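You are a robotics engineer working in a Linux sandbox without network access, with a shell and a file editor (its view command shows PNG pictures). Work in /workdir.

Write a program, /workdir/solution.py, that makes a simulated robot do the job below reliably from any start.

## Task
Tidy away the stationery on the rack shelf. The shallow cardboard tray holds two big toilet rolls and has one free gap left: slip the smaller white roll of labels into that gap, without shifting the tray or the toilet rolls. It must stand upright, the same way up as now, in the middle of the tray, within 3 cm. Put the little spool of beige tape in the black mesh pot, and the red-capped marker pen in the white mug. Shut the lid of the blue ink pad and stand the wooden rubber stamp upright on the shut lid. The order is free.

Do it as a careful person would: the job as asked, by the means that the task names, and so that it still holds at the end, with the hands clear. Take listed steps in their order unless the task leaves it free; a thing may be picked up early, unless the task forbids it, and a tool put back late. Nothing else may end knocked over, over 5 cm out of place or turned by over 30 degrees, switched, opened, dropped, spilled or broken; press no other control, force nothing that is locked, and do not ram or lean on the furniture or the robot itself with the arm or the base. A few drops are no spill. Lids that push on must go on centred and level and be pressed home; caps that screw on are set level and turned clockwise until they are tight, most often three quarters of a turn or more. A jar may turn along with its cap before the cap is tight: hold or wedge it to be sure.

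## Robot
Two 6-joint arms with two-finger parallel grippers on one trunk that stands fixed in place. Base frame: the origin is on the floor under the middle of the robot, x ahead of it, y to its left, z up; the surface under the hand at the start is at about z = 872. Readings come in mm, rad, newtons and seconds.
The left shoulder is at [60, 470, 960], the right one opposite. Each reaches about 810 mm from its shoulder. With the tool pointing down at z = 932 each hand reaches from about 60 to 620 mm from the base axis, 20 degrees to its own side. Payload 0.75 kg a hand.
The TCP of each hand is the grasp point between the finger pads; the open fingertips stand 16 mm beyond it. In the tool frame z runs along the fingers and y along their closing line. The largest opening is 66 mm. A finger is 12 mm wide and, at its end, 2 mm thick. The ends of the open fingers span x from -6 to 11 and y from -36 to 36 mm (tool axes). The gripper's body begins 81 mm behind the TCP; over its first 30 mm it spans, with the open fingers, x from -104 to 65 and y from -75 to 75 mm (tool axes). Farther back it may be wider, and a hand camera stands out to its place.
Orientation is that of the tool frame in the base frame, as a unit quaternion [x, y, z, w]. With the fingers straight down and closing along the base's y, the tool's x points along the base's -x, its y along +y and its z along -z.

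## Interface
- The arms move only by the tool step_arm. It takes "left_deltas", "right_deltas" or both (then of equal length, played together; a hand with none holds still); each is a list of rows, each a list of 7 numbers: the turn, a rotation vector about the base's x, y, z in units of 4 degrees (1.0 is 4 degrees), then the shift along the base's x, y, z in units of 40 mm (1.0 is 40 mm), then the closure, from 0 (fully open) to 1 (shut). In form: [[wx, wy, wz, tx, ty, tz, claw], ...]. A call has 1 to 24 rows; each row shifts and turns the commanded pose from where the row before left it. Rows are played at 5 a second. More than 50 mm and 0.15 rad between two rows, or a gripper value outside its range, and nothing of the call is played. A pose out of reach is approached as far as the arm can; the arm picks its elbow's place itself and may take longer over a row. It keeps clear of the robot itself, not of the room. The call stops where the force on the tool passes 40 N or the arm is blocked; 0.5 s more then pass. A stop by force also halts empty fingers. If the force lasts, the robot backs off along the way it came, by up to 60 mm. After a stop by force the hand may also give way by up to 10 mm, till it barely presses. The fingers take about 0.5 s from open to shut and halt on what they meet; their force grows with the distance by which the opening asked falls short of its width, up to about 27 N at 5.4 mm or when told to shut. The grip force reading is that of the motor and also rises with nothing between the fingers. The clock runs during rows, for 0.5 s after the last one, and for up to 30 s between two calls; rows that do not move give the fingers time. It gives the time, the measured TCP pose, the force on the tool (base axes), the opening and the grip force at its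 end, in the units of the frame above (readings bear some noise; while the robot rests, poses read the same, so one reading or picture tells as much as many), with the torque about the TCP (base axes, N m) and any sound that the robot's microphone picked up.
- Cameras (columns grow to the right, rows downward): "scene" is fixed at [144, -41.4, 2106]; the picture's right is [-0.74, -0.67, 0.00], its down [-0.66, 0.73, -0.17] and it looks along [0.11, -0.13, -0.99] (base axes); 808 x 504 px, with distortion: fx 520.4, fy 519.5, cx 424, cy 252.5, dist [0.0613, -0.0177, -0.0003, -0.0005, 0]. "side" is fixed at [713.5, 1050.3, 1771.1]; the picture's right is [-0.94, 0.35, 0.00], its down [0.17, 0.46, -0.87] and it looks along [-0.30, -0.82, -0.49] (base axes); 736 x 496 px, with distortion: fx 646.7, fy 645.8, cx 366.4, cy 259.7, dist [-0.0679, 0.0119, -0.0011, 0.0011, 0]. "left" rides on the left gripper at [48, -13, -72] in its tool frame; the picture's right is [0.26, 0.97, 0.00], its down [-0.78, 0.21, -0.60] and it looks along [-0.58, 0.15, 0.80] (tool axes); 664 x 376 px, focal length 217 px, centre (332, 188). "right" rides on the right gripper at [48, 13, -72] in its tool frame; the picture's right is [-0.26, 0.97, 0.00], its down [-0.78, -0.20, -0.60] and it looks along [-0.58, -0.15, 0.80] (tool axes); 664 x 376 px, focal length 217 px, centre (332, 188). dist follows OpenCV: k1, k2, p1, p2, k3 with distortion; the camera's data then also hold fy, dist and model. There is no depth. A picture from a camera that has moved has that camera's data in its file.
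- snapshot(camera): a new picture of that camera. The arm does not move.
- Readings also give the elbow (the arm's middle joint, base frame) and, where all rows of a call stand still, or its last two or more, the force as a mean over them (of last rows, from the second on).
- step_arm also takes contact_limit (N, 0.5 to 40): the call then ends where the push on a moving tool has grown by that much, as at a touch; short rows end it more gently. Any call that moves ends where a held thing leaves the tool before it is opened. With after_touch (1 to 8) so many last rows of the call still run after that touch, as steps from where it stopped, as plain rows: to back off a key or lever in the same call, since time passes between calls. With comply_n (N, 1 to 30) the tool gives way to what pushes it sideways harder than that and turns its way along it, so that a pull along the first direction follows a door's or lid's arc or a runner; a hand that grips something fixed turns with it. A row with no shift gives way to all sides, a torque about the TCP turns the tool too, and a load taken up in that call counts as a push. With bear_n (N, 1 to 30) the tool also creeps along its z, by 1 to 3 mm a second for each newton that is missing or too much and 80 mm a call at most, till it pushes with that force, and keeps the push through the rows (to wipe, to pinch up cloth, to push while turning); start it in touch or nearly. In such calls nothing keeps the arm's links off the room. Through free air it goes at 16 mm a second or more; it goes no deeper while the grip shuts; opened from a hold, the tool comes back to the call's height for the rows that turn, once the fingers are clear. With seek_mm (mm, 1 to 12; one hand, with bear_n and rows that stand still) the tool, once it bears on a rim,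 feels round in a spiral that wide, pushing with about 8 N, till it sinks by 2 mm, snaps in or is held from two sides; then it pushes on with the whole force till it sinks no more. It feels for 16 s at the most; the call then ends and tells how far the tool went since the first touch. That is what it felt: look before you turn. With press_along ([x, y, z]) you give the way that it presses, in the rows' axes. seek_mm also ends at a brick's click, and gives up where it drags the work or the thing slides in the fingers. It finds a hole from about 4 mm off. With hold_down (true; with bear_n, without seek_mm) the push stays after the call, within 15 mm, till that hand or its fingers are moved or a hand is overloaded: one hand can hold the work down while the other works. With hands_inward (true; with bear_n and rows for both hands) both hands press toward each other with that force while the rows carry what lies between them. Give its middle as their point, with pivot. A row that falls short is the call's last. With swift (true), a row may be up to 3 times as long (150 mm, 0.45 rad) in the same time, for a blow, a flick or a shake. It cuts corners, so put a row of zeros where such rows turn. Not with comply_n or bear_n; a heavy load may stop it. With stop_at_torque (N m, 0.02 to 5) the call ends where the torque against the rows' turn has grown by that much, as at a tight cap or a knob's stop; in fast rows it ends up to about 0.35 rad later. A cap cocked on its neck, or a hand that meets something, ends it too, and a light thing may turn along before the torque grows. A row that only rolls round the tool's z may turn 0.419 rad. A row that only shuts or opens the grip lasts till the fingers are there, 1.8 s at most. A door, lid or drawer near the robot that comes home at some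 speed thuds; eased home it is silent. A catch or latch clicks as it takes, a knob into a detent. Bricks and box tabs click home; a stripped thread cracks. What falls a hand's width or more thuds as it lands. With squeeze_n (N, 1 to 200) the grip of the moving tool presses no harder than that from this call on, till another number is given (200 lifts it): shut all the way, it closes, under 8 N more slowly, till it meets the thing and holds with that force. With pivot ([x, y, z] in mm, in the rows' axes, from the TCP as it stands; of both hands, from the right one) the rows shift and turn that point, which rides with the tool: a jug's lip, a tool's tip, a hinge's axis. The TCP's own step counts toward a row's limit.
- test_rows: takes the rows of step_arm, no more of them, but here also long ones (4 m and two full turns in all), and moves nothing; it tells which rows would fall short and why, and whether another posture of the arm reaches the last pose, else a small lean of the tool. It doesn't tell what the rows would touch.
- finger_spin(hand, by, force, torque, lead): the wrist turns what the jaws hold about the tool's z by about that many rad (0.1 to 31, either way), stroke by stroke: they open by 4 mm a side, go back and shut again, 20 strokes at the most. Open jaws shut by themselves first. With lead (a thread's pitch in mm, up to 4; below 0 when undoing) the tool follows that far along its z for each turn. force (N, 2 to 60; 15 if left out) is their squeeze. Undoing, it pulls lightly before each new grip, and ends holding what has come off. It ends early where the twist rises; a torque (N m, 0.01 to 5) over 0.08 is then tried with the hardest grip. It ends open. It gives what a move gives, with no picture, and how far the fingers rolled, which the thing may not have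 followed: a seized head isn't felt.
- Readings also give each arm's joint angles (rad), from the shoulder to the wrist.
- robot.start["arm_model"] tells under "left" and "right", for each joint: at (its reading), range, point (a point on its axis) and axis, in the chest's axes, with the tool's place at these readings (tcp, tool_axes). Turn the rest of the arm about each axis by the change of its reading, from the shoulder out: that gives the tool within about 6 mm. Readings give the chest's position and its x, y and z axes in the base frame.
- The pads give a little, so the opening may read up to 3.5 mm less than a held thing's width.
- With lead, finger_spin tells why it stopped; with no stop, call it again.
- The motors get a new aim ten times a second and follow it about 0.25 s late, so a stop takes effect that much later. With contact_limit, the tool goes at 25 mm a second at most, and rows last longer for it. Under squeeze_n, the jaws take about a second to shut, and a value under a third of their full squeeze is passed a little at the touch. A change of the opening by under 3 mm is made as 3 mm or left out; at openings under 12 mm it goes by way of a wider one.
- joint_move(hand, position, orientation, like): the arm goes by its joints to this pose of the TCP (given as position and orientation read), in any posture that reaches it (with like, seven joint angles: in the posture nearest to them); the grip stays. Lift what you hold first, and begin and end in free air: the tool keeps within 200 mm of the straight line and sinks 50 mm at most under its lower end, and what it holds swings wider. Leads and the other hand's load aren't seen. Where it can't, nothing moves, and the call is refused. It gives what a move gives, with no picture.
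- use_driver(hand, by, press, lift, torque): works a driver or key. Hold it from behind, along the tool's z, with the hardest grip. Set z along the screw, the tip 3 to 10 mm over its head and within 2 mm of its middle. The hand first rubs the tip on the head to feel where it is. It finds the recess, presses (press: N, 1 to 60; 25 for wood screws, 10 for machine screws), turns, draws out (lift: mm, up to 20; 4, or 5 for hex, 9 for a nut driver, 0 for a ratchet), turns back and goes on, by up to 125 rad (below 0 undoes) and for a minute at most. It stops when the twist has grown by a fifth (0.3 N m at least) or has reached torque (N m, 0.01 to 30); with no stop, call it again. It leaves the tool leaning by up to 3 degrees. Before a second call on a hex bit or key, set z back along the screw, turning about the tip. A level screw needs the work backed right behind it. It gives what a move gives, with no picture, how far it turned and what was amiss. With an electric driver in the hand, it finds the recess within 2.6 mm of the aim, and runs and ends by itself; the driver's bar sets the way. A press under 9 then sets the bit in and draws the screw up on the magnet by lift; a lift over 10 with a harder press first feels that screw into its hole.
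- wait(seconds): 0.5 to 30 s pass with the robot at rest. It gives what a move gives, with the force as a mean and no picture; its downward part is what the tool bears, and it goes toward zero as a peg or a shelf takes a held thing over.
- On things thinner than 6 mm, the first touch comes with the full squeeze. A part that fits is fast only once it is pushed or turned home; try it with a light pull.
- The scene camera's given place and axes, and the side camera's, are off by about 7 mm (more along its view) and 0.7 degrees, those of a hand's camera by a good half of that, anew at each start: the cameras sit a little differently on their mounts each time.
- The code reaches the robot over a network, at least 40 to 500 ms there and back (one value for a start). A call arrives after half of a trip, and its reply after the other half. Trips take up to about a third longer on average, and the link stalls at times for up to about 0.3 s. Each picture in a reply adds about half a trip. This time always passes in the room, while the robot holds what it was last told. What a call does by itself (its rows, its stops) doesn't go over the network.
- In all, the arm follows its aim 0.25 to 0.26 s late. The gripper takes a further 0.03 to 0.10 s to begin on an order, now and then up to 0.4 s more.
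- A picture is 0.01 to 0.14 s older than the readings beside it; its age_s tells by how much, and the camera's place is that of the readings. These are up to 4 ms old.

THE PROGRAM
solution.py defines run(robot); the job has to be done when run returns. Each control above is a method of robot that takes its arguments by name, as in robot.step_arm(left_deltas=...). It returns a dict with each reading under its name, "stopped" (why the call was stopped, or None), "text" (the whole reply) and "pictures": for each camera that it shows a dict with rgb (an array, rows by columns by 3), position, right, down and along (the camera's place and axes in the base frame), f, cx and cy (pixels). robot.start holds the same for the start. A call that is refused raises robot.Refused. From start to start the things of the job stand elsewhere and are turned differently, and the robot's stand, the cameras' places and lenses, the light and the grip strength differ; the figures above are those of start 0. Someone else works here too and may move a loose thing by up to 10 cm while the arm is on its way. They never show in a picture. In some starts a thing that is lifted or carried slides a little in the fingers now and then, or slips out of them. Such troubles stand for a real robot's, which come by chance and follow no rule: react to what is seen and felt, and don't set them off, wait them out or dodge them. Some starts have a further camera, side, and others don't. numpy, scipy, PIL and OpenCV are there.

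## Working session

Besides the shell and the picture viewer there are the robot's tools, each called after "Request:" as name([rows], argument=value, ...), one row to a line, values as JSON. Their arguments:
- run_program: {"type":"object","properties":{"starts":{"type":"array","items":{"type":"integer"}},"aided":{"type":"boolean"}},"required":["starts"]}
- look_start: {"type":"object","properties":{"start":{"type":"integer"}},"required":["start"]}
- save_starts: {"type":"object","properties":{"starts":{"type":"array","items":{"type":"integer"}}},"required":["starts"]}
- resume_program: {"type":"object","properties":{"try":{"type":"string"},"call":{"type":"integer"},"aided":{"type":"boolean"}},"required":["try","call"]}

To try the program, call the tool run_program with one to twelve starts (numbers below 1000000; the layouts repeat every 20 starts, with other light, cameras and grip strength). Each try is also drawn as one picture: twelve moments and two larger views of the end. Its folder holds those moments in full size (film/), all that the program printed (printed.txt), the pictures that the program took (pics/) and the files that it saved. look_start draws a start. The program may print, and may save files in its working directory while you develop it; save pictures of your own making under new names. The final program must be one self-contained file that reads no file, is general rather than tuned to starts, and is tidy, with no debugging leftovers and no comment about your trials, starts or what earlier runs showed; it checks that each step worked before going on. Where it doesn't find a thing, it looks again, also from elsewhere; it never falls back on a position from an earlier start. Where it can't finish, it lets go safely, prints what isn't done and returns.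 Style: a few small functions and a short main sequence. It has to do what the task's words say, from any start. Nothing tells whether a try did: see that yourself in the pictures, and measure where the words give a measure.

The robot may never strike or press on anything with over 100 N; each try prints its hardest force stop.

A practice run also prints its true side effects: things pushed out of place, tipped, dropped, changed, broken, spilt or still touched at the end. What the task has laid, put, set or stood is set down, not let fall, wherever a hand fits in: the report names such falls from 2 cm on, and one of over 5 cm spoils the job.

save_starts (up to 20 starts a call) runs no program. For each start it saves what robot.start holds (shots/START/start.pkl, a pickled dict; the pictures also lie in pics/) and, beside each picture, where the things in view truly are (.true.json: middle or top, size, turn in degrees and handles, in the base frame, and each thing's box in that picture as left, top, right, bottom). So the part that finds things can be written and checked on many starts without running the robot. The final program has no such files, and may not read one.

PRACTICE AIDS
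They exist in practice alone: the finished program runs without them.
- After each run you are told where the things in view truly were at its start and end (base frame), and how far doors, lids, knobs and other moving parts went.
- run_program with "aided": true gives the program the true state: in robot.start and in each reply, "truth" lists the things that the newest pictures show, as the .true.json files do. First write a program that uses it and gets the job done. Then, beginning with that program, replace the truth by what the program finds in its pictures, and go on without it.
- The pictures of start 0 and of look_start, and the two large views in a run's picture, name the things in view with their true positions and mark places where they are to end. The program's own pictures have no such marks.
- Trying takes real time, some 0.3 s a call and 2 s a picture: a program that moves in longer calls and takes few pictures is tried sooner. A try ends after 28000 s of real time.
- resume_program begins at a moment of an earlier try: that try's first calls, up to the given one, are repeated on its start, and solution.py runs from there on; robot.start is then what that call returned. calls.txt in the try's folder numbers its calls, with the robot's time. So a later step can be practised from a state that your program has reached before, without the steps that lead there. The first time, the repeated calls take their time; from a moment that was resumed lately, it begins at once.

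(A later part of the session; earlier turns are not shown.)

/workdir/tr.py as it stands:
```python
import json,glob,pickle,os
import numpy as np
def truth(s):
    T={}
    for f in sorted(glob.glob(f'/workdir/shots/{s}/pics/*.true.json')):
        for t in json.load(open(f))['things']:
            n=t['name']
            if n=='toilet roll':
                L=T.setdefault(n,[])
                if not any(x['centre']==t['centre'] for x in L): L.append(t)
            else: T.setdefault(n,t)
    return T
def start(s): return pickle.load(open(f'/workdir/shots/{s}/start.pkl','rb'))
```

View /workdir/my/scene0.png

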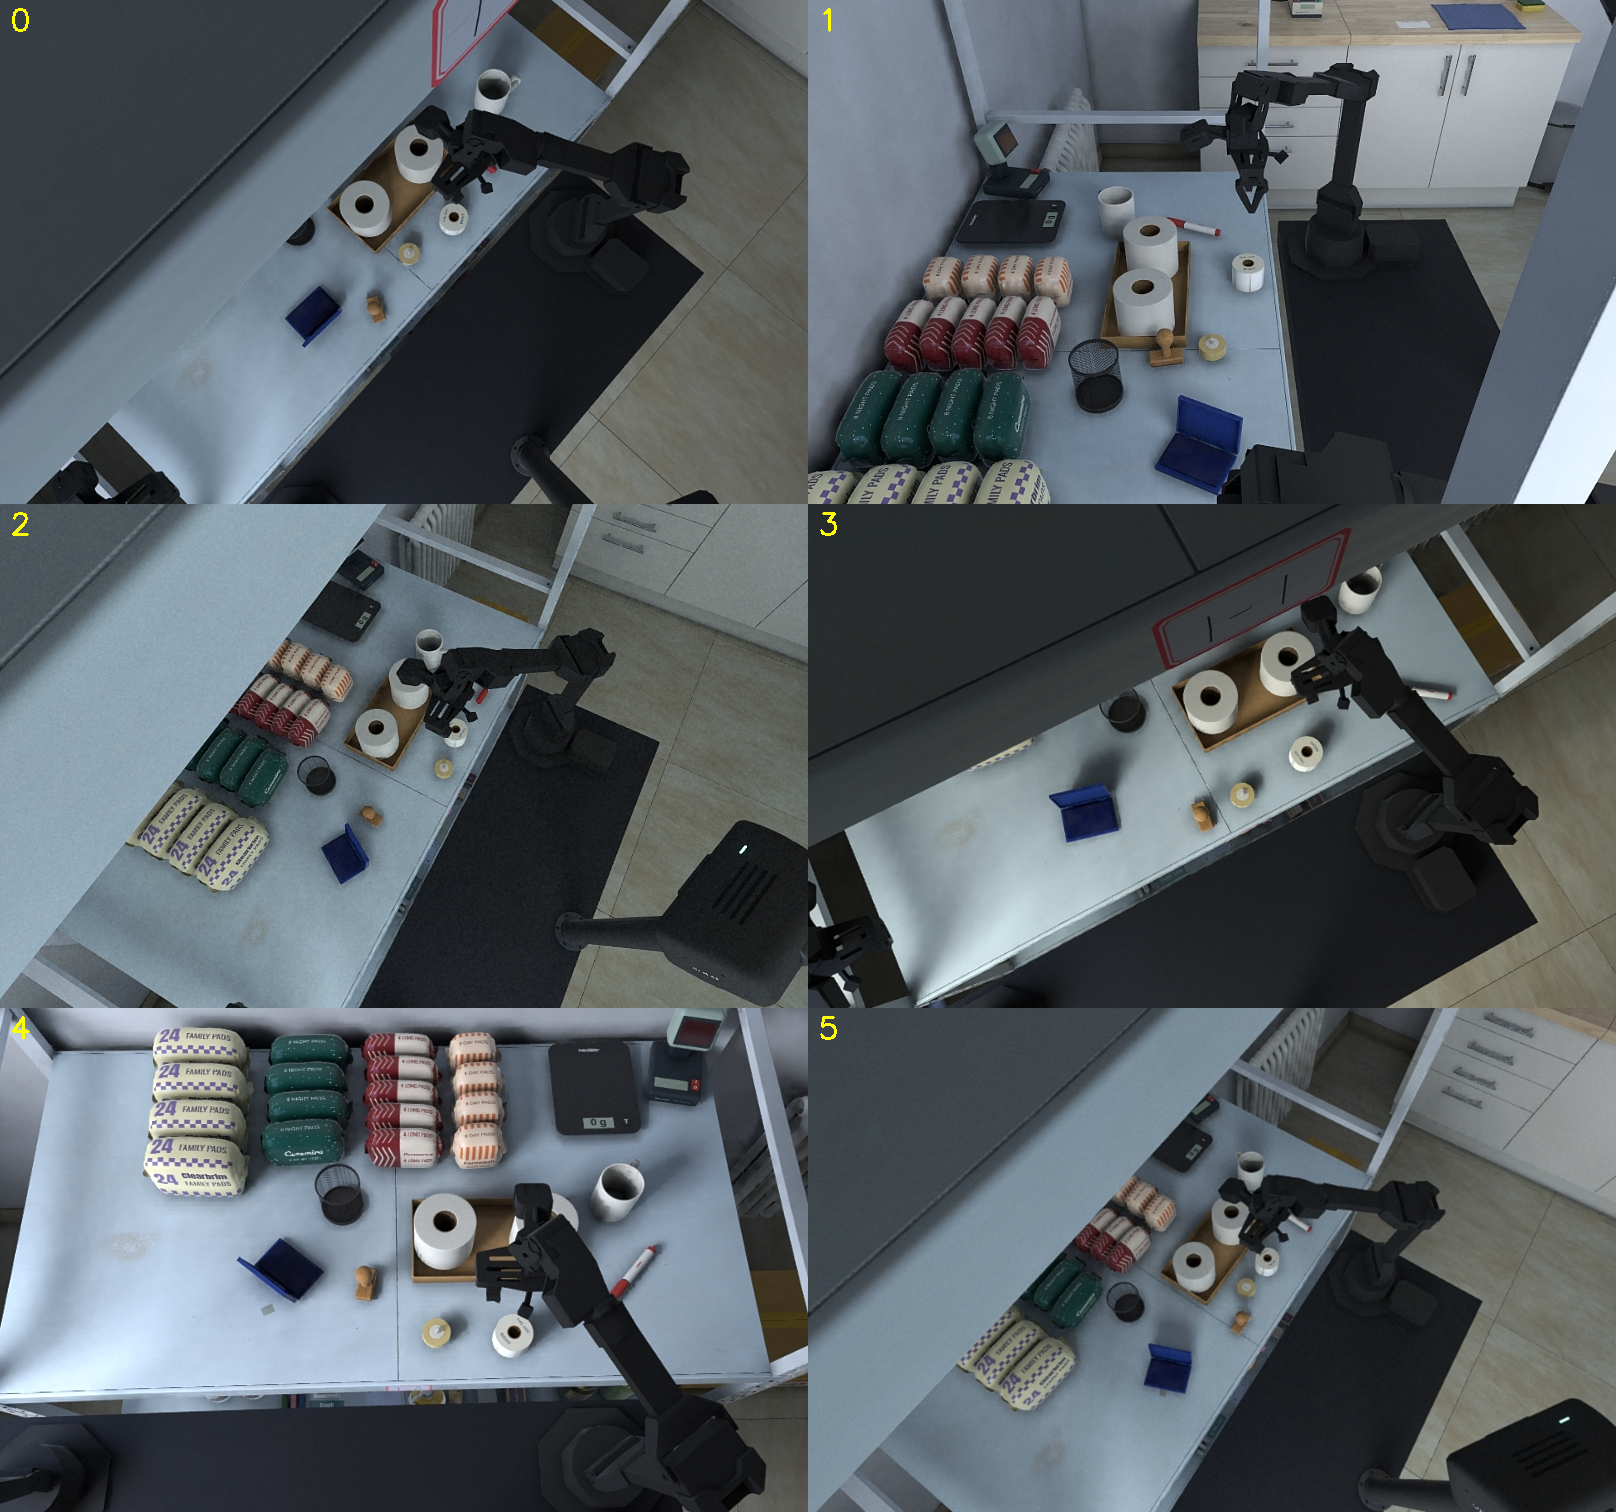

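View /workdir/my/scene6.png

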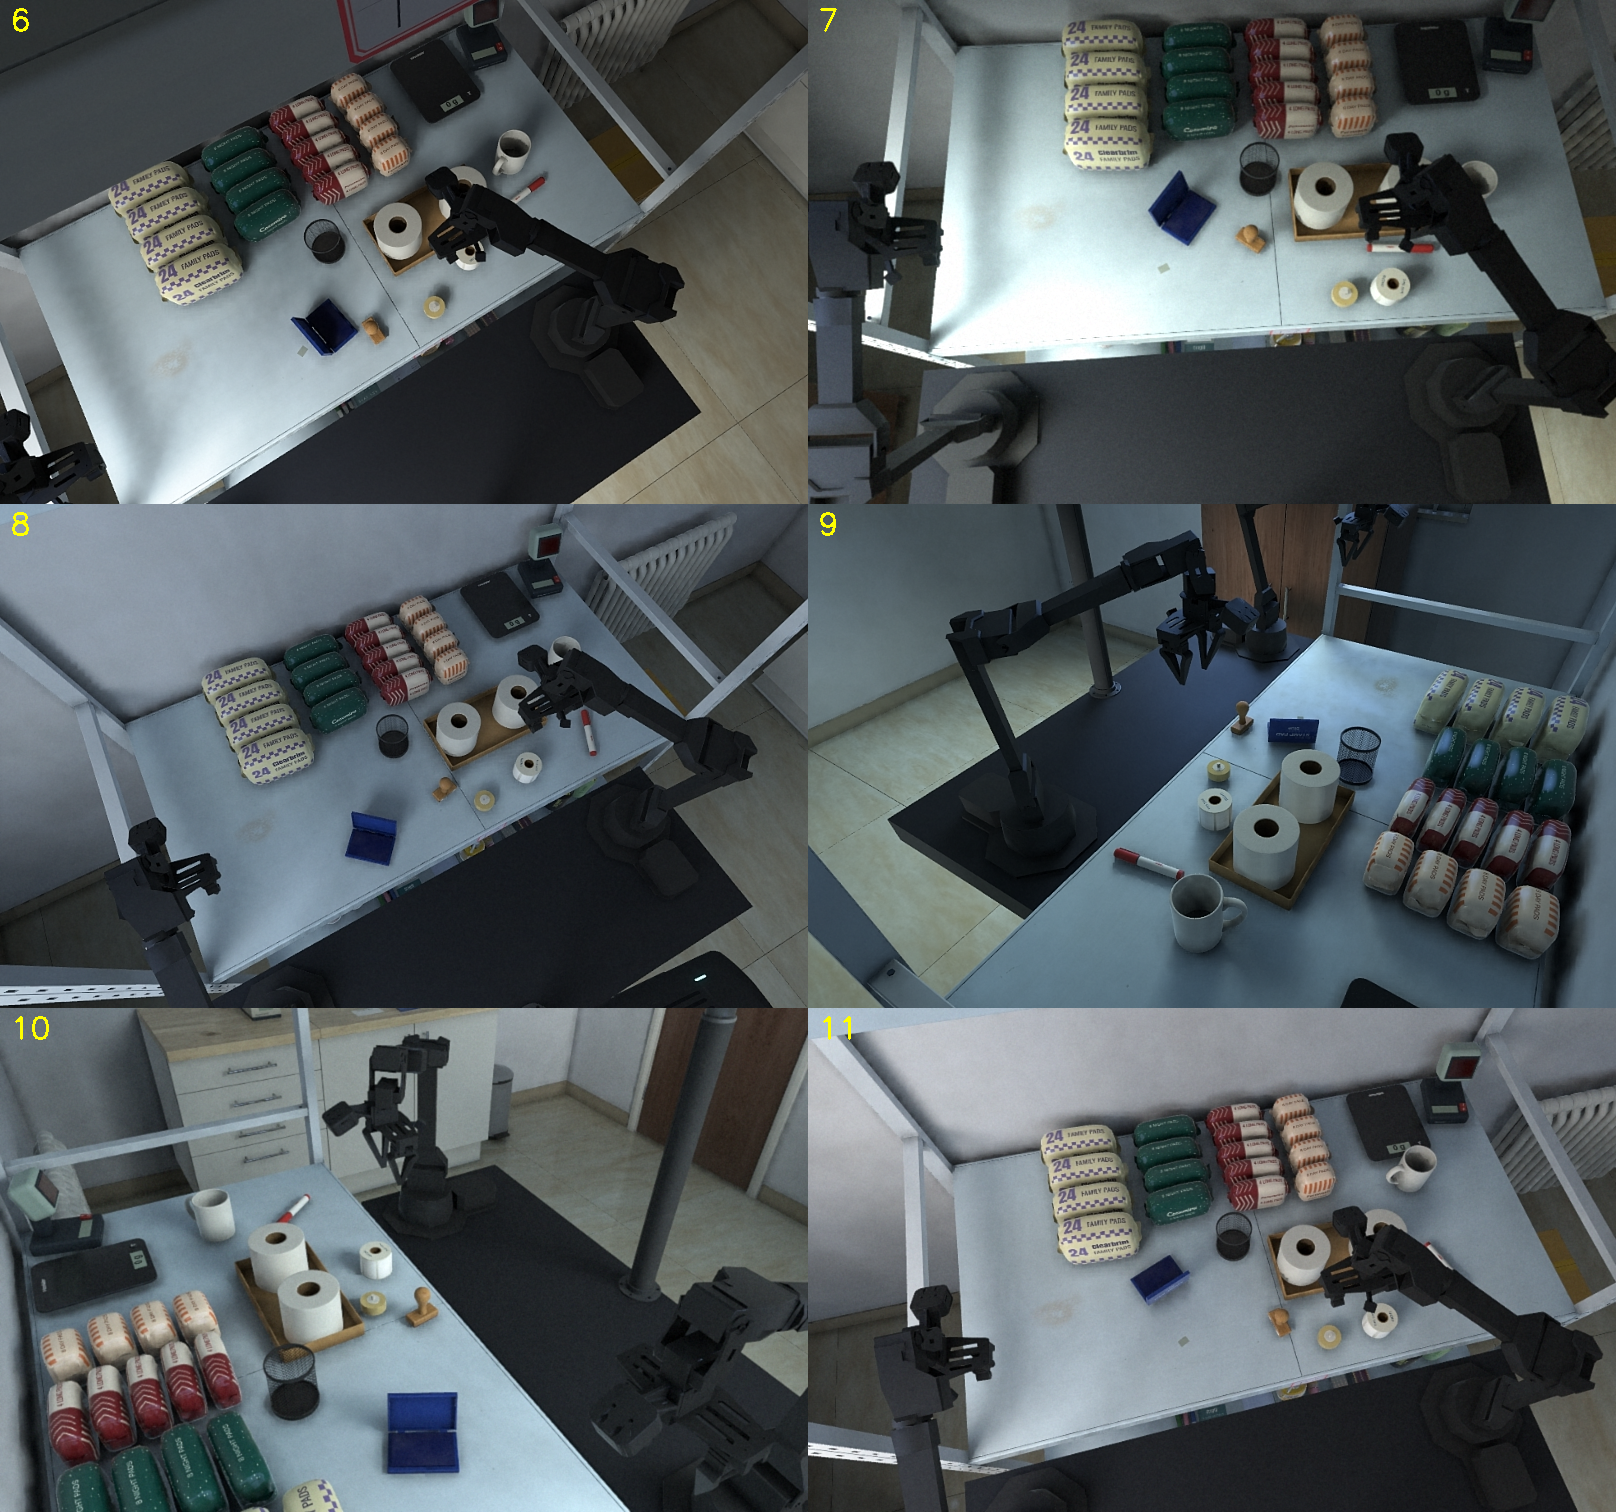

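View /workdir/my/scene12.png

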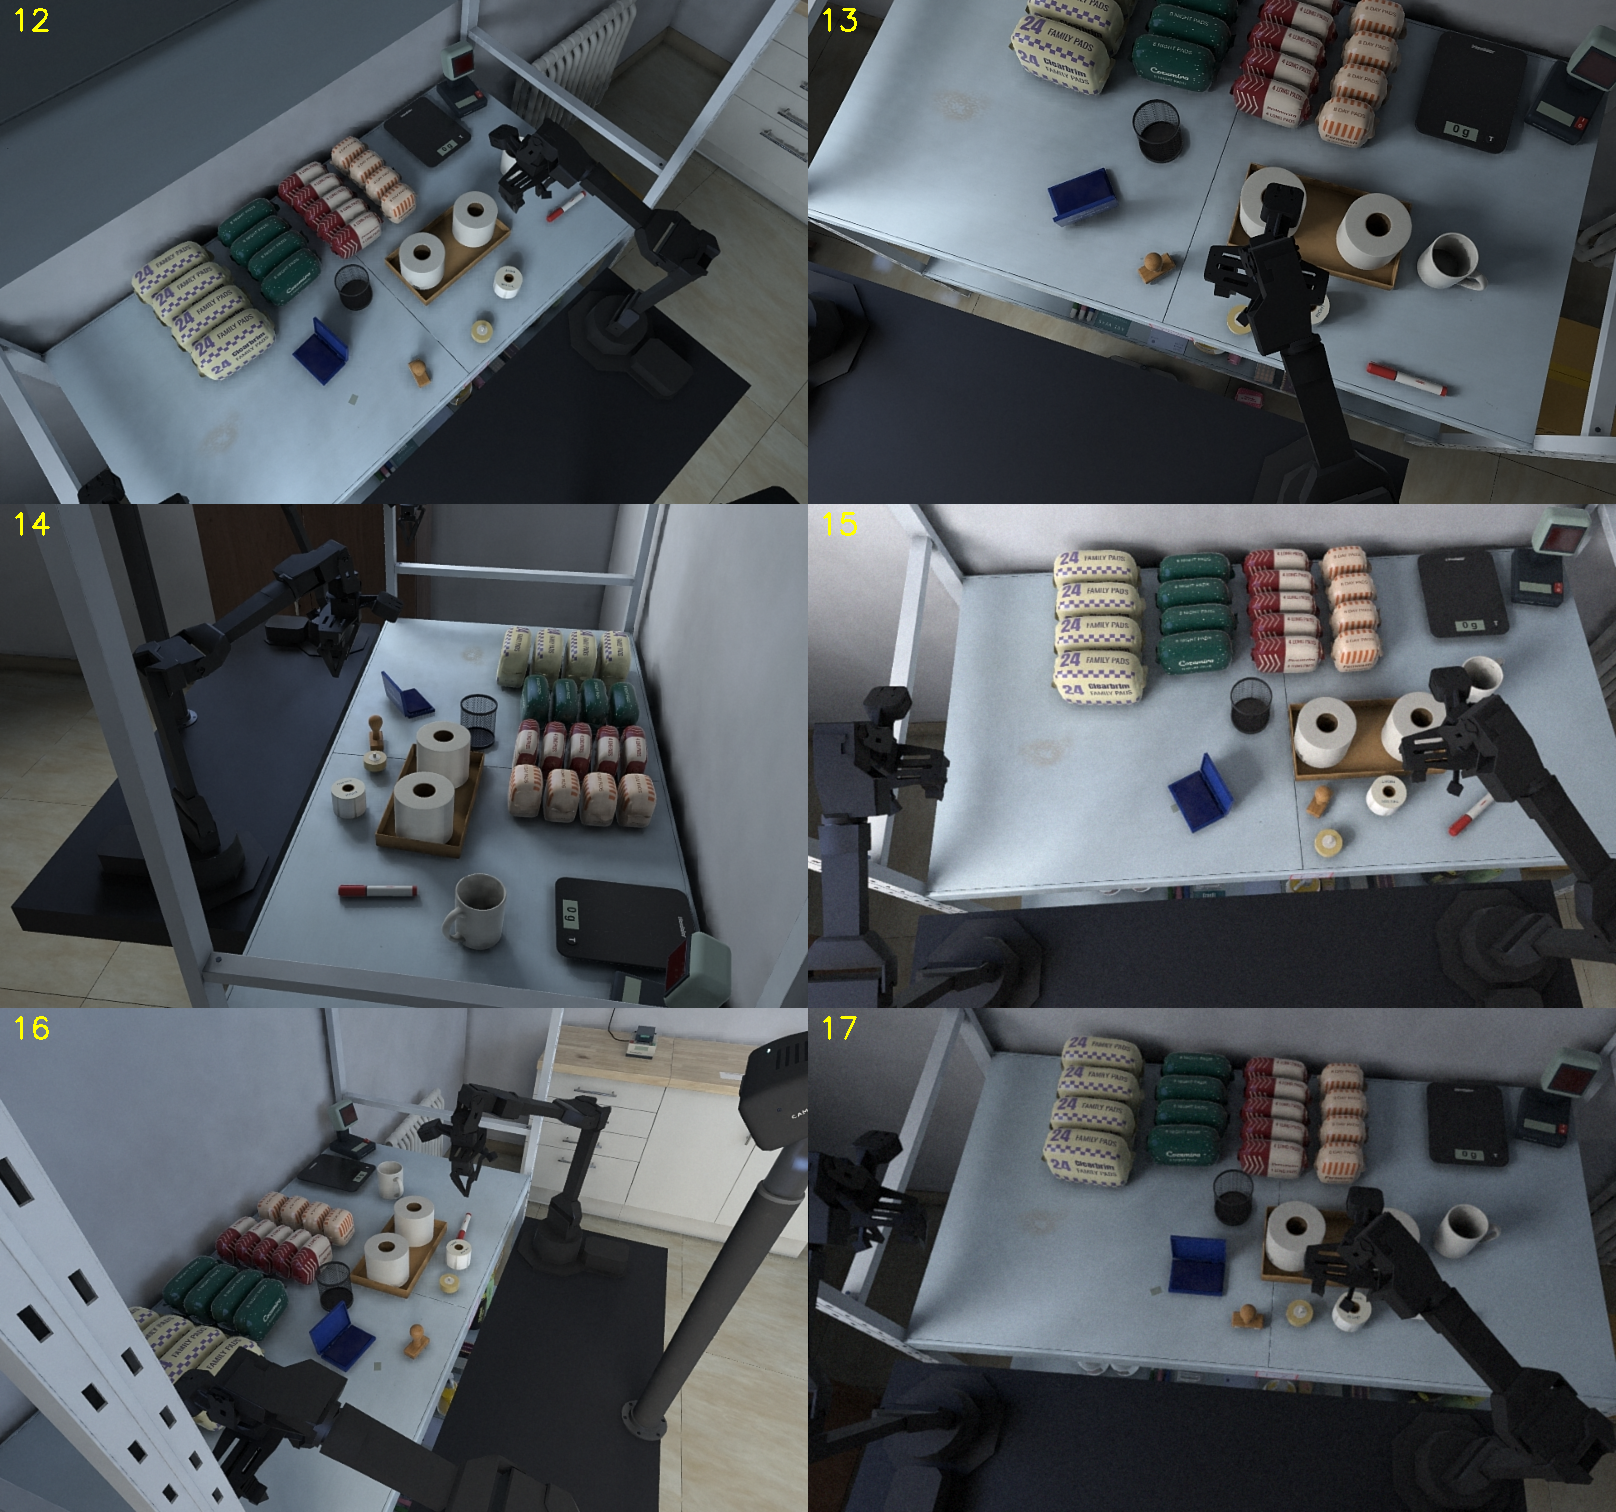

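```bash
cd /workdir; python3 -c "
from tr import *
import cv2
ims=[]
for s in (1,3,7,9,13,17):
    im=start(s)['pictures']['right']['rgb'][:,:,::-1].copy()
    cv2.putText(im,str(s),(10,30),0,1,(0,255,255),2)
    ims.append(im)
cv2.imwrite(f'my/right.png',np.vstack([np.hstack(ims[i:i+2]) for i in (0,2,4)]))
im=start(1)['pictures']['right']['rgb'][:,:,::-1]
cv2.imwrite('my/a.png',cv2.resize(im[0:200,220:600],None,fx=4,fy=4,interpolation=cv2.INTER_CUBIC))
"
```

```text
(no output)
```

View /workdir/my/right.png

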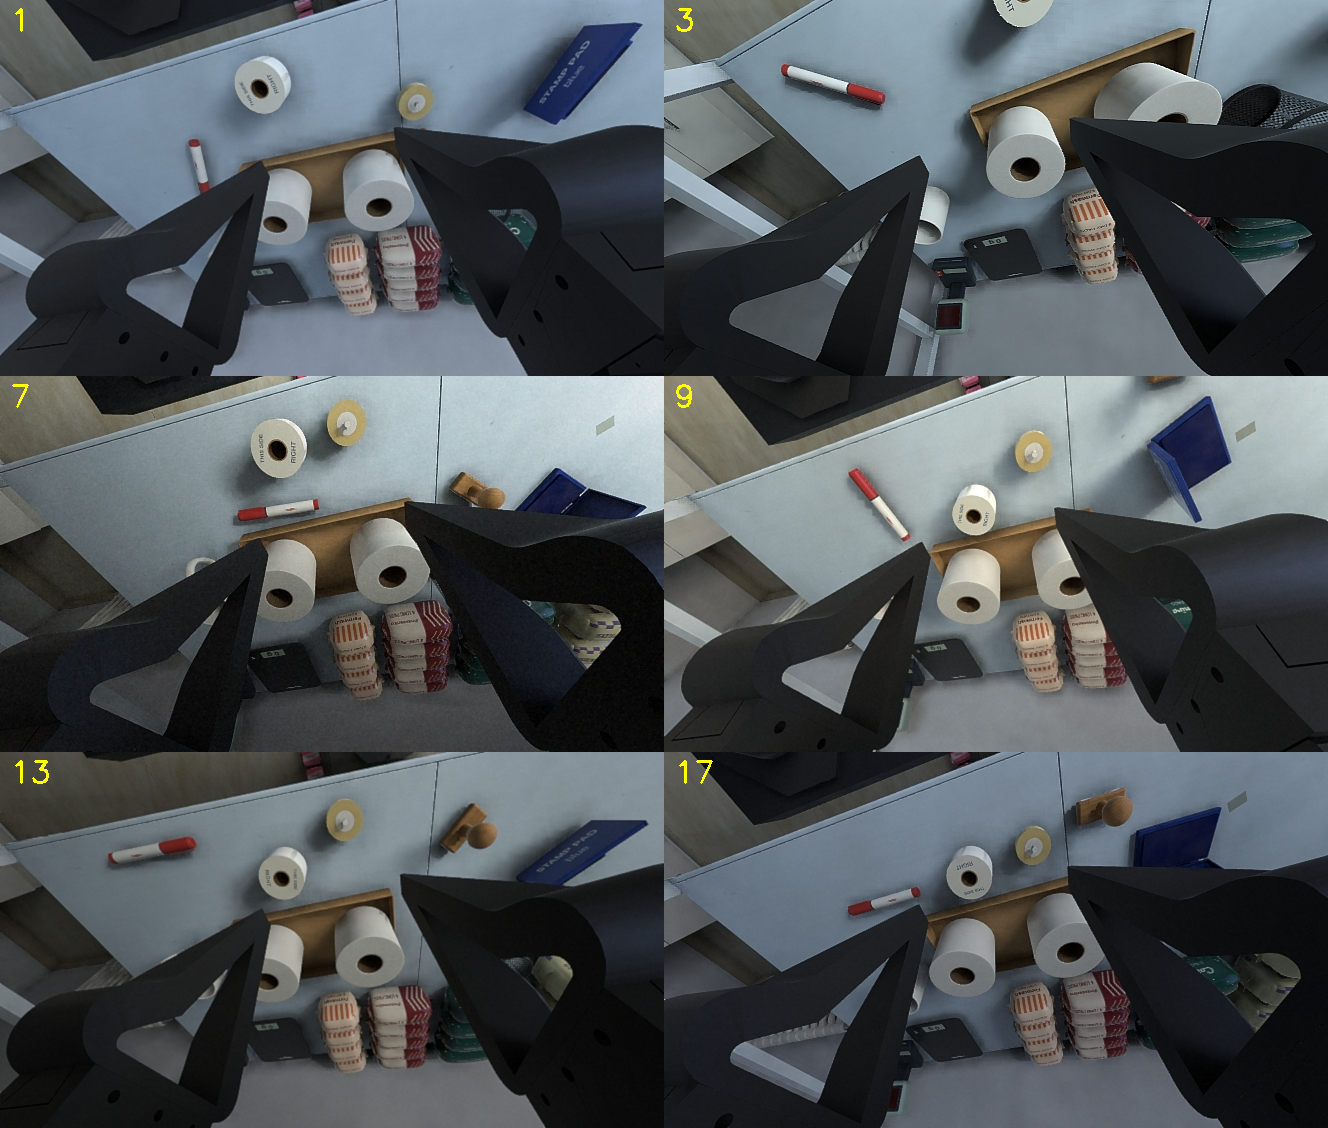

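```bash
cd /workdir; cat > solution.py <<'E'
import numpy as np, pickle, time
from scipy.spatial.transform import Rotation as Rot
DOWN=np.diag([-1.,1,-1])
def ori(yaw=0,pitch=0):
    return Rot.from_euler('z',yaw,degrees=True).as_matrix()@Rot.from_euler('y',-pitch,degrees=True).as_matrix()@DOWN
LOG=[]
def run(robot):
    st=robot.start
    print([k for k in st], [a for a in dir(robot) if not a.startswith('_')])
    cur={'p':np.array(st['right_position']),'R':Rot.from_quat(st['right_orientation']).as_matrix()}
    def move(p,R,c=0,still=0):
        p=np.array(p,float)
        d=p-cur['p']; w=Rot.from_matrix(R@cur['R'].T).as_rotvec()
        n=int(max(1,np.ceil(np.linalg.norm(d)/30),np.ceil(np.linalg.norm(w)/0.12)))
        rows=[[*(np.degrees(w)/4/n),*(d/40/n),c]]*n+[[0,0,0,0,0,0,c]]*still
        for i in range(0,len(rows),24):
            t=time.time()
            r=robot.step_arm(right_deltas=rows[i:i+24])
        cur['p']=p;cur['R']=R
        print('goal',p,'got',r['right_position'],'rot err',np.degrees(Rot.from_matrix(Rot.from_quat(r['right_orientation']).as_matrix()@R.T).as_rotvec()).round(2),r['stopped'],list(r['pictures']),r['time'],r['right_wrist_force'],round(time.time()-t,2))
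        return r
    def snap(c='right'):
        t=time.time()
        r=robot.snapshot(camera=c); LOG.append(r); print('snap',round(time.time()-t,2)); return r
    r=move([300,-300,1100],ori()); print(r['text']); print(list(r))
    r=snap(); print(r['text'])
    for p,R,c in [([280,-280,1000],ori(),0),([280,-280,1000],ori(),1),([280,-280,1000],ori(),.5),([300,-150,980],ori(),0),([280,-10,1010],ori(),0),([350,50,1050],ori(45,10),0),([500,-60,1080],ori(45,30),0),([448,-250,1100],ori(90),0),([448,-250,1100],ori(0),0),([448,-250,1100],ori(-90),0),([380,-500,1080],ori(0),0),([350,-440,960],ori(0),0)]:
        move(p,R,c); snap()
    snap('side');snap('scene')
    pickle.dump(LOG,open('log.pkl','wb'))
E
```

```text
(no output)
```

Request:
run_program(starts=[0], aided=true)

```text
start 0: the program ran to its end; ended at 28 s after 28 calls; force stops 0; side effects: none; picture: runs/002_start0/film.png
truly, at the start (base frame, mm): label roll middle [287.0, -283.0, 898.0], turned -60.0 degrees; delivery tray top [448.0, -250.0, 876.0], turned -90.0 degrees; tape roll on its spool middle [309.0, -152.0, 893.0], turned 136.0 degrees; pen pot middle [549.0, -18.0, 921.0], turned -17.0 degrees; marker pen middle [361.0, -442.0, 881.0], turned -179.0 degrees; mug middle [416.0, -587.0, 919.0], turned -111.0 degrees; ink pad lid middle [334.0, 104.0, 916.0], turned to 100.2 degrees (shut 0.0, open 180.0); rubber stamp middle [279.0, -6.0, 911.0], turned 152.0 degrees; ink pad middle [383.0, 101.0, 879.0], turned 87.0 degrees; toilet roll middle [448.0, -340.0, 925.0], turned -90.0 degrees; toilet roll middle [448.0, -160.0, 925.0], turned -90.0 degrees; cardboard tray middle [448.0, -250.0, 887.0], turned -90.0 degrees; family pad pack middle [597.0, 285.0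, 924.0], turned -93.0 degrees; day pad pack middle [638.0, -250.0, 914.0], turned -87.0 degrees
truly, at the end (base frame, mm): label roll middle [287.0, -283.0, 898.0], turned -60.0 degrees; delivery tray top [448.0, -250.0, 876.0], turned -90.0 degrees; tape roll on its spool middle [309.0, -152.0, 893.0], turned 136.0 degrees; pen pot middle [549.0, -18.0, 921.0], turned -17.0 degrees; marker pen middle [361.0, -442.0, 881.0], turned -179.0 degrees; mug middle [358.0, -626.0, 919.0], turned -107.0 degrees; ink pad lid middle [334.0, 104.0, 916.0], turned to 100.2 degrees (shut 0.0, open 180.0); rubber stamp middle [279.0, -6.0, 911.0], turned 152.0 degrees; ink pad middle [383.0, 101.0, 879.0], turned 87.0 degrees; toilet roll middle [448.0, -340.0, 925.0], turned -90.0 degrees; cardboard tray middle [448.0, -250.0, 887.0], turned -90.0 degrees; toilet roll middle [448.0, -160.0, 925.0], turned -90.0 degrees; day pad pack middle [638.0, -250.0, 914.0], turned -87.0 degrees; family pad pack middle [597.0, 285.0, 924.0], turned -93.0 degrees; day pad pack middle [709.0, -256.0, 913.0], turned -88.0 degrees
truly, parts that move: ink pad lid turns from 0 (shut) to 180 (open) degrees: 100.2 at the start, 100.2 to 100.2 on the way, 100.2 at the end; bench scale tare button slides from 0 (shut) to 2 (open) mm: -0 at the start, -0 to -0 on the way, -0 at the end
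lbow: [17.1, 470.1, 1262.9]
right_position: [299.8, -299.0, 1097.6]
right_orientation: [0.001, 1.0, -0.005, -0.005]
right_wrist_force: [8.9, 8.5, 7.8]
right_moment: [-0.27, 0.15, -0.02]
right_grip_width: 65.9
right_finger_force: 0.1
right_joint angles: [0.621, -0.199, 0.0, 1.663, -0.003, 1.693, 0.623]
right_elbow: [59.0, -470.1, 1265.9]
right joints allow a turn about the tool's z of: [2.443, -3.665]
chest position: [-0.1, -0.2, 960.1]
chest axes: [[1.0, 0.0, 0.0], [0.0, 1.0, 0.0], [0.0, 0.0, 1.0]]
['stopped', 'text', 'time', 'left_position', 'left_orientation', 'left_wrist_force', 'left_moment', 'left_grip_width', 'left_finger_force', 'left_joint angles', 'left_elbow', 'right_position', 'right_orientation', 'right_wrist_force', 'right_moment', 'right_grip_width', 'right_finger_force', 'right_joint angles', 'right_elbow', "right joints allow a turn about the tool's z of", 'chest position', 'chest axes', 'truth', 'pictures']
snap 0.66
taken
goal [ 280. -280. 1000.] got [279.1, -284.3, 1001.6] rot err [-0.11 -0.11  0.  ] None [] 2.6 [5.9, 3.8, 5.7] 0.63
snap 0.75
goal [ 280. -280. 1000.] got [278.3, -284.3, 999.3] rot err [-0.11 -0.11  0.11] None [] 3.9 [7.2, 4.5, 5.1] 0.54
snap 0.66
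goal [ 280. -280. 1000.] got [278.2, -284.3, 999.2] rot err [-0.11 -0.11  0.11] None [] 5.1 [3.6, 2.4, 2.5] 0.49
snap 0.99
goal [ 300. -150.  980.] got [297.1, -155.2, 978.5] rot err [ 0.   -0.34  0.  ] None [] 6.8 [-8.3, -11.7, -4.4] 0.83
snap 0.92
goal [ 280.  -10. 1010.] got [278.0, -12.7, 1006.3] rot err [-0.23 -0.46  0.23] None [] 8.6 [-9.1, -19.8, -7.9] 0.81
snap 0.79
goal [ 350.   50. 1050.] got [321.7, 25.6, 1027.7] rot err [ -2.33   3.81 -15.71] None [] 10.3 [-7.8, -13.0, -3.0] 0.79
snap 1.06
goal [ 500.  -60. 1080.] got [474.6, -81.4, 1034.5] rot err [ -0.36   9.39 -14.58] None [] 12.5 [0.9, 1.0, -5.6] 1.06
snap 0.7
goal [ 448. -250. 1100.] got [426.8, -267.5, 1073.7] rot err [ -3.33   0.57 -15.68] None [] 14.8 [16.4, 9.8, 6.1] 0.98
snap 0.76
goal [ 448. -250. 1100.] got [421.3, -271.6, 1080.1] rot err [ -1.95   3.56 -15.17] None [] 18.4 [-7.9, -4.4, -7.7] 1.53
snap 1.17
goal [ 448. -250. 1100.] got [424.8, -270.5, 1074.5] rot err [  1.22   2.85 -15.2 ] None [] 22.0 [16.9, 9.1, 8.1] 1.6
snap 0.69
goal [ 380. -500. 1080.] got [354.7, -521.4, 1062.2] rot err [ -0.92   4.02 -15.75] None [] 25.8 [10.4, -1.7, 4.6] 1.74
snap 1.17
goal [ 350. -440.  960.] got [323.0, -462.7, 945.9] rot err [ -1.27   3.91 -15.41] None [] 27.5 [8.3, -0.2, 2.4] 0.99
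snap 0.72
snap 1.32
snap 1.1
```

```bash
cd /workdir; ls runs/002_start0 runs/002_start0/pics runs/002_start0/film; head -5 runs/002_start0/calls.txt | cut -c1-300; python3 -c "
import pickle,cv2,numpy as np
L=pickle.load(open('runs/002_start0/log.pkl','rb'))
print(list(L[1]))
ims=[list(l['pictures'].values())[0]['rgb'][:,:,::-1] for l in L]
cv2.imwrite('my/a.png',np.vstack([np.hstack([ims[i],ims[j]]) for i,j in ((1,2),(4,5),(7,8))]))
"
```

```text
runs/002_start0:
calls.txt
film
film.png
log.pkl
pics
printed.txt
solution.py

runs/002_start0/film:
00_0s.png
01_5s.png
02_5s.png
03_10s.png
04_10s.png
05_18s.png
06_18s.png
07_26s.png
08_26s.png
09_28s.png
10_28s.png
11_28s.png

runs/002_start0/pics:
000_left.json
000_left.png
000_right.json
000_right.png
000_scene.json
000_scene.png
000_side.json
000_side.png
002_right.json
002_right.png
004_right.json
004_right.png
006_right.json
006_right.png
009_right.json
009_right.png
011_right.json
011_right.png
013_right.json
013_right.png
016_right.json
016_right.png
018_right.json
018_right.png
020_right.json
020_right.png
023_right.json
023_right.png
025_right.json
025_right.png
028_right.json
028_right.png
030_right.json
030_right.png
031_side.json
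031_side.png
032_scene.json
032_scene.png
1 1.0 s step_arm
2 1.1 s snapshot
3 2.6 s step_arm
4 2.7 s snapshot
5 3.9 s step_arm
['stopped', 'text', 'taken', 'truth', 'pictures']
```

View /workdir/my/a.png

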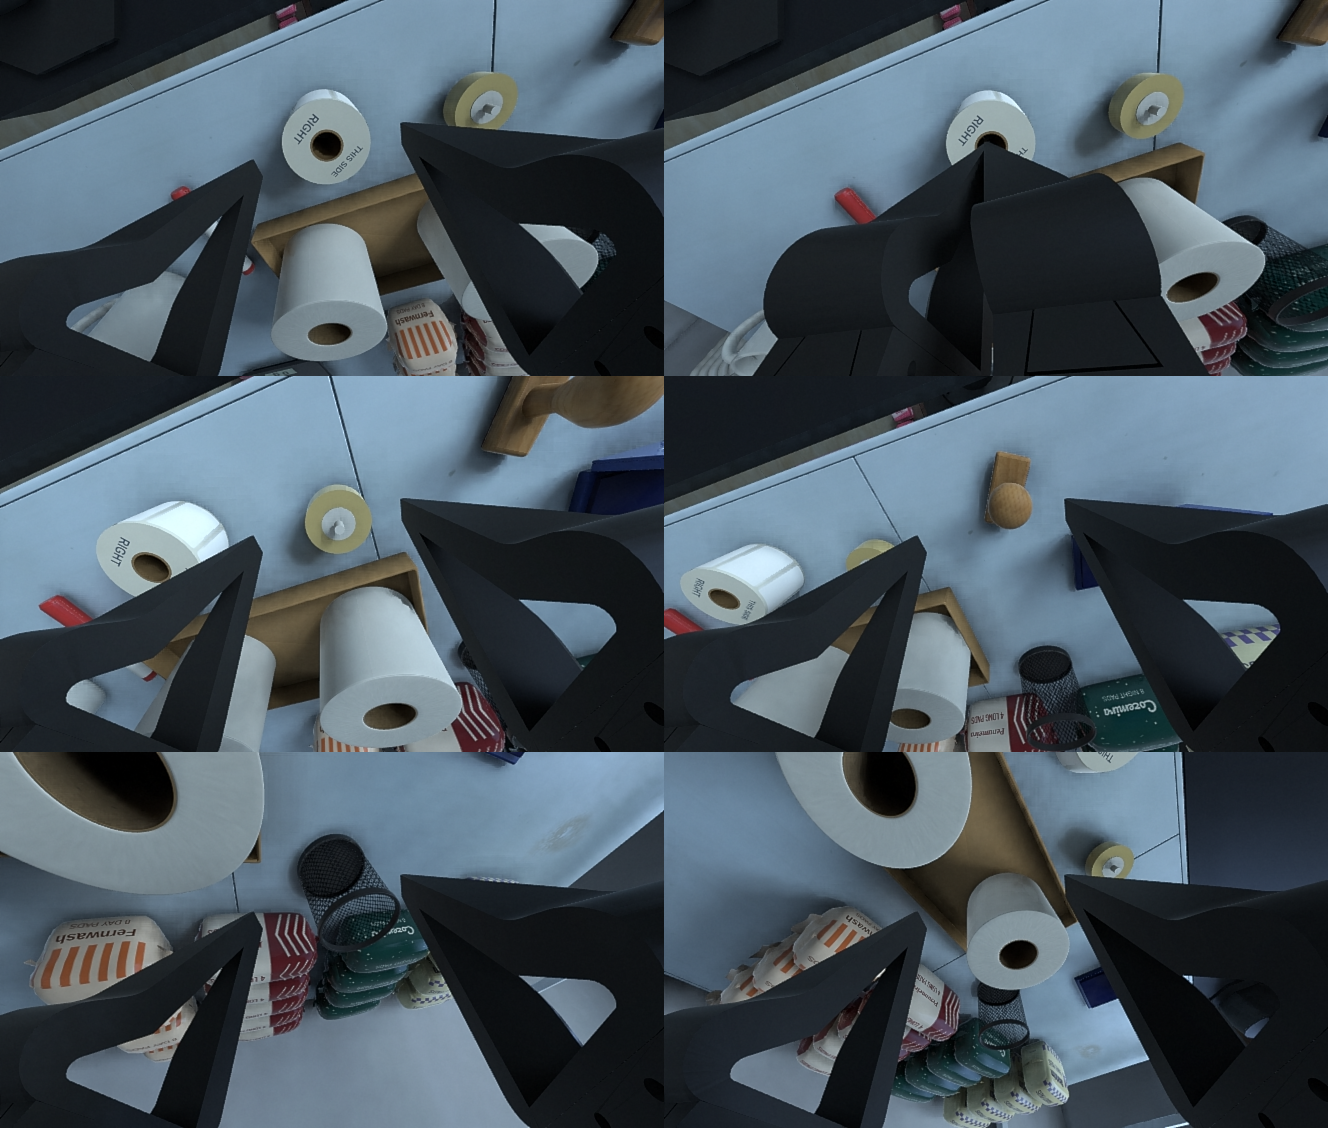

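```bash
cd /workdir; python3 -c "
import pickle,cv2,numpy as np
L=pickle.load(open('runs/002_start0/log.pkl','rb'))
ims=[list(l['pictures'].values())[0]['rgb'][:,:,::-1] for l in L]
def z(i,x,y,w=100,h=100,k=4): return cv2.resize(ims[i][y:y+h,x:x+w],None,fx=k,fy=k,interpolation=cv2.INTER_CUBIC)
a=np.hstack([z(2,430,55),z(4,290,90),z(5,300,65)])
from tr import *
ims=[start(s)['pictures']['side']['rgb'][:,:,::-1] for s in (0,)]+[start(s)['pictures']['scene']['rgb'][:,:,::-1] for s in (14,1)]
b=np.hstack([z(0,270,110,100,100),z(1,320,195,100,100),z(2,340,300,100,100)])
cv2.imwrite('my/a.png',np.vstack([a,b]))
"
```

```text
(no output)
```

View /workdir/my/a.png

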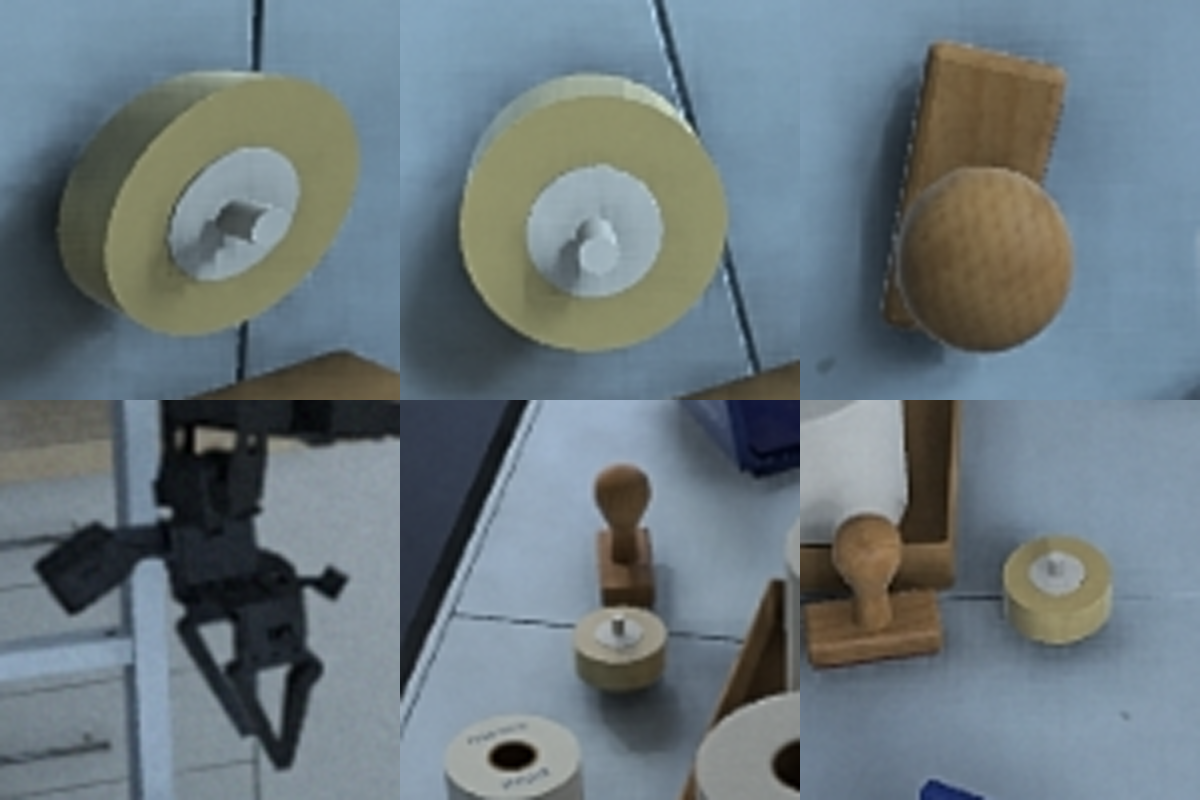

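```bash
cd /workdir; cat > dev.py <<'E'
import numpy as np, cv2, pickle, json
from scipy.spatial.transform import Rotation as Rot
from scipy.optimize import least_squares
from scipy.ndimage import map_coordinates
np.set_printoptions(precision=2,suppress=True,linewidth=200)
class Cam:
    def __init__(s,p):
        s.rgb=p['rgb']; s.pos=np.array(p['position'],float)
        R=np.array([p['right'],p['down'],p['along']],float).T
        s.R=Rot.from_matrix(R).as_matrix()
        s.f=p['f']; s.fy=p.get('fy',p['f']); s.cx=p['cx']; s.cy=p['cy']; s.dist=p.get('dist')
    def moved(s,x):
        import copy
        c=copy.copy(s); c.pos=s.pos+x[:3]; c.R=Rot.from_rotvec(np.radians(x[3:6])).as_matrix()@s.R; return c
    def proj(s,P):
        q=(np.asarray(P,float)-s.pos)@s.R
        z=np.maximum(q[...,2],1e-3)
        x=q[...,0]/z;y=q[...,1]/z
        if s.dist is not None:
            k1,k2,p1,p2,k3=s.dist; r=x*x+y*y; k=1+k1*r+k2*r*r+k3*r**3
            x,y=x*k+2*p1*x*y+p2*(r+2*x*x),y*k+p1*(r+2*y*y)+2*p2*x*y
        return np.stack([s.f*x+s.cx-.5,s.fy*y+s.cy-.5],-1)
    def ray(s,uv):
        uv=np.asarray(uv,float)+.5
        d=np.stack([(uv[...,0]-s.cx)/s.f,(uv[...,1]-s.cy)/s.fy,np.ones(uv.shape[:-1])],-1)
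        return d@s.R.T
    def hit(s,uv,z):
        d=s.ray(uv); return s.pos+d*((z-s.pos[2])/d[...,2])[...,None]
def circle(c,r,z,n=48):
    a=np.arange(n)*2*np.pi/n
    P=np.stack([c[0]+r*np.cos(a),c[1]+r*np.sin(a),np.full(n,z)],1)
    T=np.stack([-np.sin(a),np.cos(a),0*a],1)
    return P,T
def line(a,b,n=12):
    a=np.array(a,float);b=np.array(b,float);t=(np.arange(n)+.5)/n
    return a+t[:,None]*(b-a),np.tile((b-a)/np.linalg.norm(b-a),(n,1))
def sides(cam,c,r,z0,z1,n=8):
    d=cam.pos[:2]-np.array(c[:2]); D=max(np.linalg.norm(d),r*1.001); a=np.arctan2(d[1],d[0]); b=np.arccos(r/D)
    return cat([line([c[0]+r*np.cos(t),c[1]+r*np.sin(t),z0],[c[0]+r*np.cos(t),c[1]+r*np.sin(t),z1],n) for t in (a+b,a-b)])
def cat(L): return np.vstack([l[0] for l in L]),np.vstack([l[1] for l in L])
def edges(cam,P,T,k,valid=None):
    uv=cam.proj(P); t=cam.proj(P+T*.5)-uv; t/=np.linalg.norm(t,axis=1,keepdims=True)+1e-9
    n=np.stack([t[:,1],-t[:,0]],1)
    s=np.arange(-k-1,k+1.01,.5)
    im=cv2.GaussianBlur(np.sqrt(cam.rgb.astype(np.float32))*16,(0,0),.7)
    prof=0
    for o in (-1,0,1):
        q=uv[:,None]+n[:,None]*s[None,:,None]+t[:,None]*o
        prof=prof+np.stack([map_coordinates(im[...,c],[q[...,1],q[...,0]],order=1,mode='nearest') for c in range(3)],-1)/3
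    g=np.linalg.norm(prof[:,2:]-prof[:,:-2],axis=2); s=s[1:-1]
    sc=np.minimum(g,25)*np.exp(-.5*(s/k/1.2)**2)+g*.02
    pk=np.zeros_like(g,bool); pk[:,1:-1]=(g[:,1:-1]>=g[:,2:])&(g[:,1:-1]>=g[:,:-2])
    i=np.clip(np.argmax(sc*pk,1),1,len(s)-2); r=np.arange(len(P))
    a,b,c=g[r,i-1],g[r,i],g[r,i+1]
    off=s[i]+.5*np.clip(.5*(a-c)/np.minimum(a-2*b+c,-1e-6),-1,1)
    h,w=im.shape[:2]
    ok=(uv[:,0]>3)&(uv[:,0]<w-4)&(uv[:,1]>3)&(uv[:,1]<h-4)&(b>3)&pk[r,i]&((P-cam.pos)@cam.R[:,2]>10)
    if valid is not None:
        ok&=valid[np.clip(uv[:,1].astype(int),0,h-1),np.clip(uv[:,0].astype(int),0,w-1)]
    return uv+n*off[:,None],n,ok
def fit(fn,x0,sig,ks=(10,8,6,4,3,2,2),valid=None):
    """fn(x)-> list of (cam,P,T)"""
    x=np.array(x0,float); x0=x.copy(); sig=np.array(sig,float)
    for k in ks:
        E=[edges(c,P,T,k,None if valid is None else valid[j]) for j,(c,P,T) in enumerate(fn(x))]
        def res(x):
            return np.concatenate([((c.proj(P)-e)*n).sum(1)[ok] for (c,P,T),(e,n,ok) in zip(fn(x),E)])
        for it in range(3):
            r=res(x); J=np.stack([(res(x+np.eye(len(x))[i]*.01)-r)/.01 for i in range(len(x))],1)
            w=1/(1+(r/(k*.25))**2)
            H=J.T@(J*w[:,None])+np.diag(1/sig**2)
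            x=x-np.linalg.solve(H,J.T@(w*r)+(x-x0)/sig**2)
    r=res(x)
    return x,np.mean(abs(r)<.7),len(r),np.sqrt(np.diag(np.linalg.inv(H)))
def draw(cam,P,k=1,im=None,col=(0,0,255)):
    if im is None: im=cv2.resize(cam.rgb[:,:,::-1],None,fx=k,fy=k,interpolation=cv2.INTER_CUBIC)
    for u in cam.proj(P)[(P-cam.pos)@cam.R[:,2]>5]:
        if abs(u).max()<5000: cv2.circle(im,tuple(np.round((u+.5)*k-.5).astype(int)),1,col,-1)
    return im
E
cat > t1.py <<'E'
from dev import *
from tr import *
L=pickle.load(open('runs/002_start0/log.pkl','rb'))
T=truth(0)
cams=[Cam(list(l['pictures'].values())[0]) for l in L]
def model(c):
    l=T['label roll']['centre']; L=[circle(l,33,924),circle(l,12,924,24)]
    for t in T['toilet roll']: L+=[circle(t['centre'],56,974),circle(t['centre'],21,974,24),sides(c,t['centre'],56,905,974)]
    t=T['tape roll on its spool']['centre']; L+=[circle(t,25,903,24),circle(t,12,903,12)]
    t=T['pen pot']['centre']; L+=[circle(t,40,970,24)]
    t=T['mug']['centre']; L+=[circle(t,39,967,24)]
    x,y,_=T['cardboard tray']['centre']
    C=[(x-80,y-150,902),(x+80,y-150,902),(x+80,y+150,902),(x-80,y+150,902)]
    L+=[line(C[i],C[i-1],16) for i in range(4)]
    return cat(L)
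ims=[]
for i in (0,1,2,4,5,8):
    c=cams[i]
    ims.append(draw(c,model(c)[0]))
cv2.imwrite('my/a.png',np.vstack([np.hstack(ims[i:i+2]) for i in (0,2,4)]))
E
python3 t1.py
```

```text
(no output)
```

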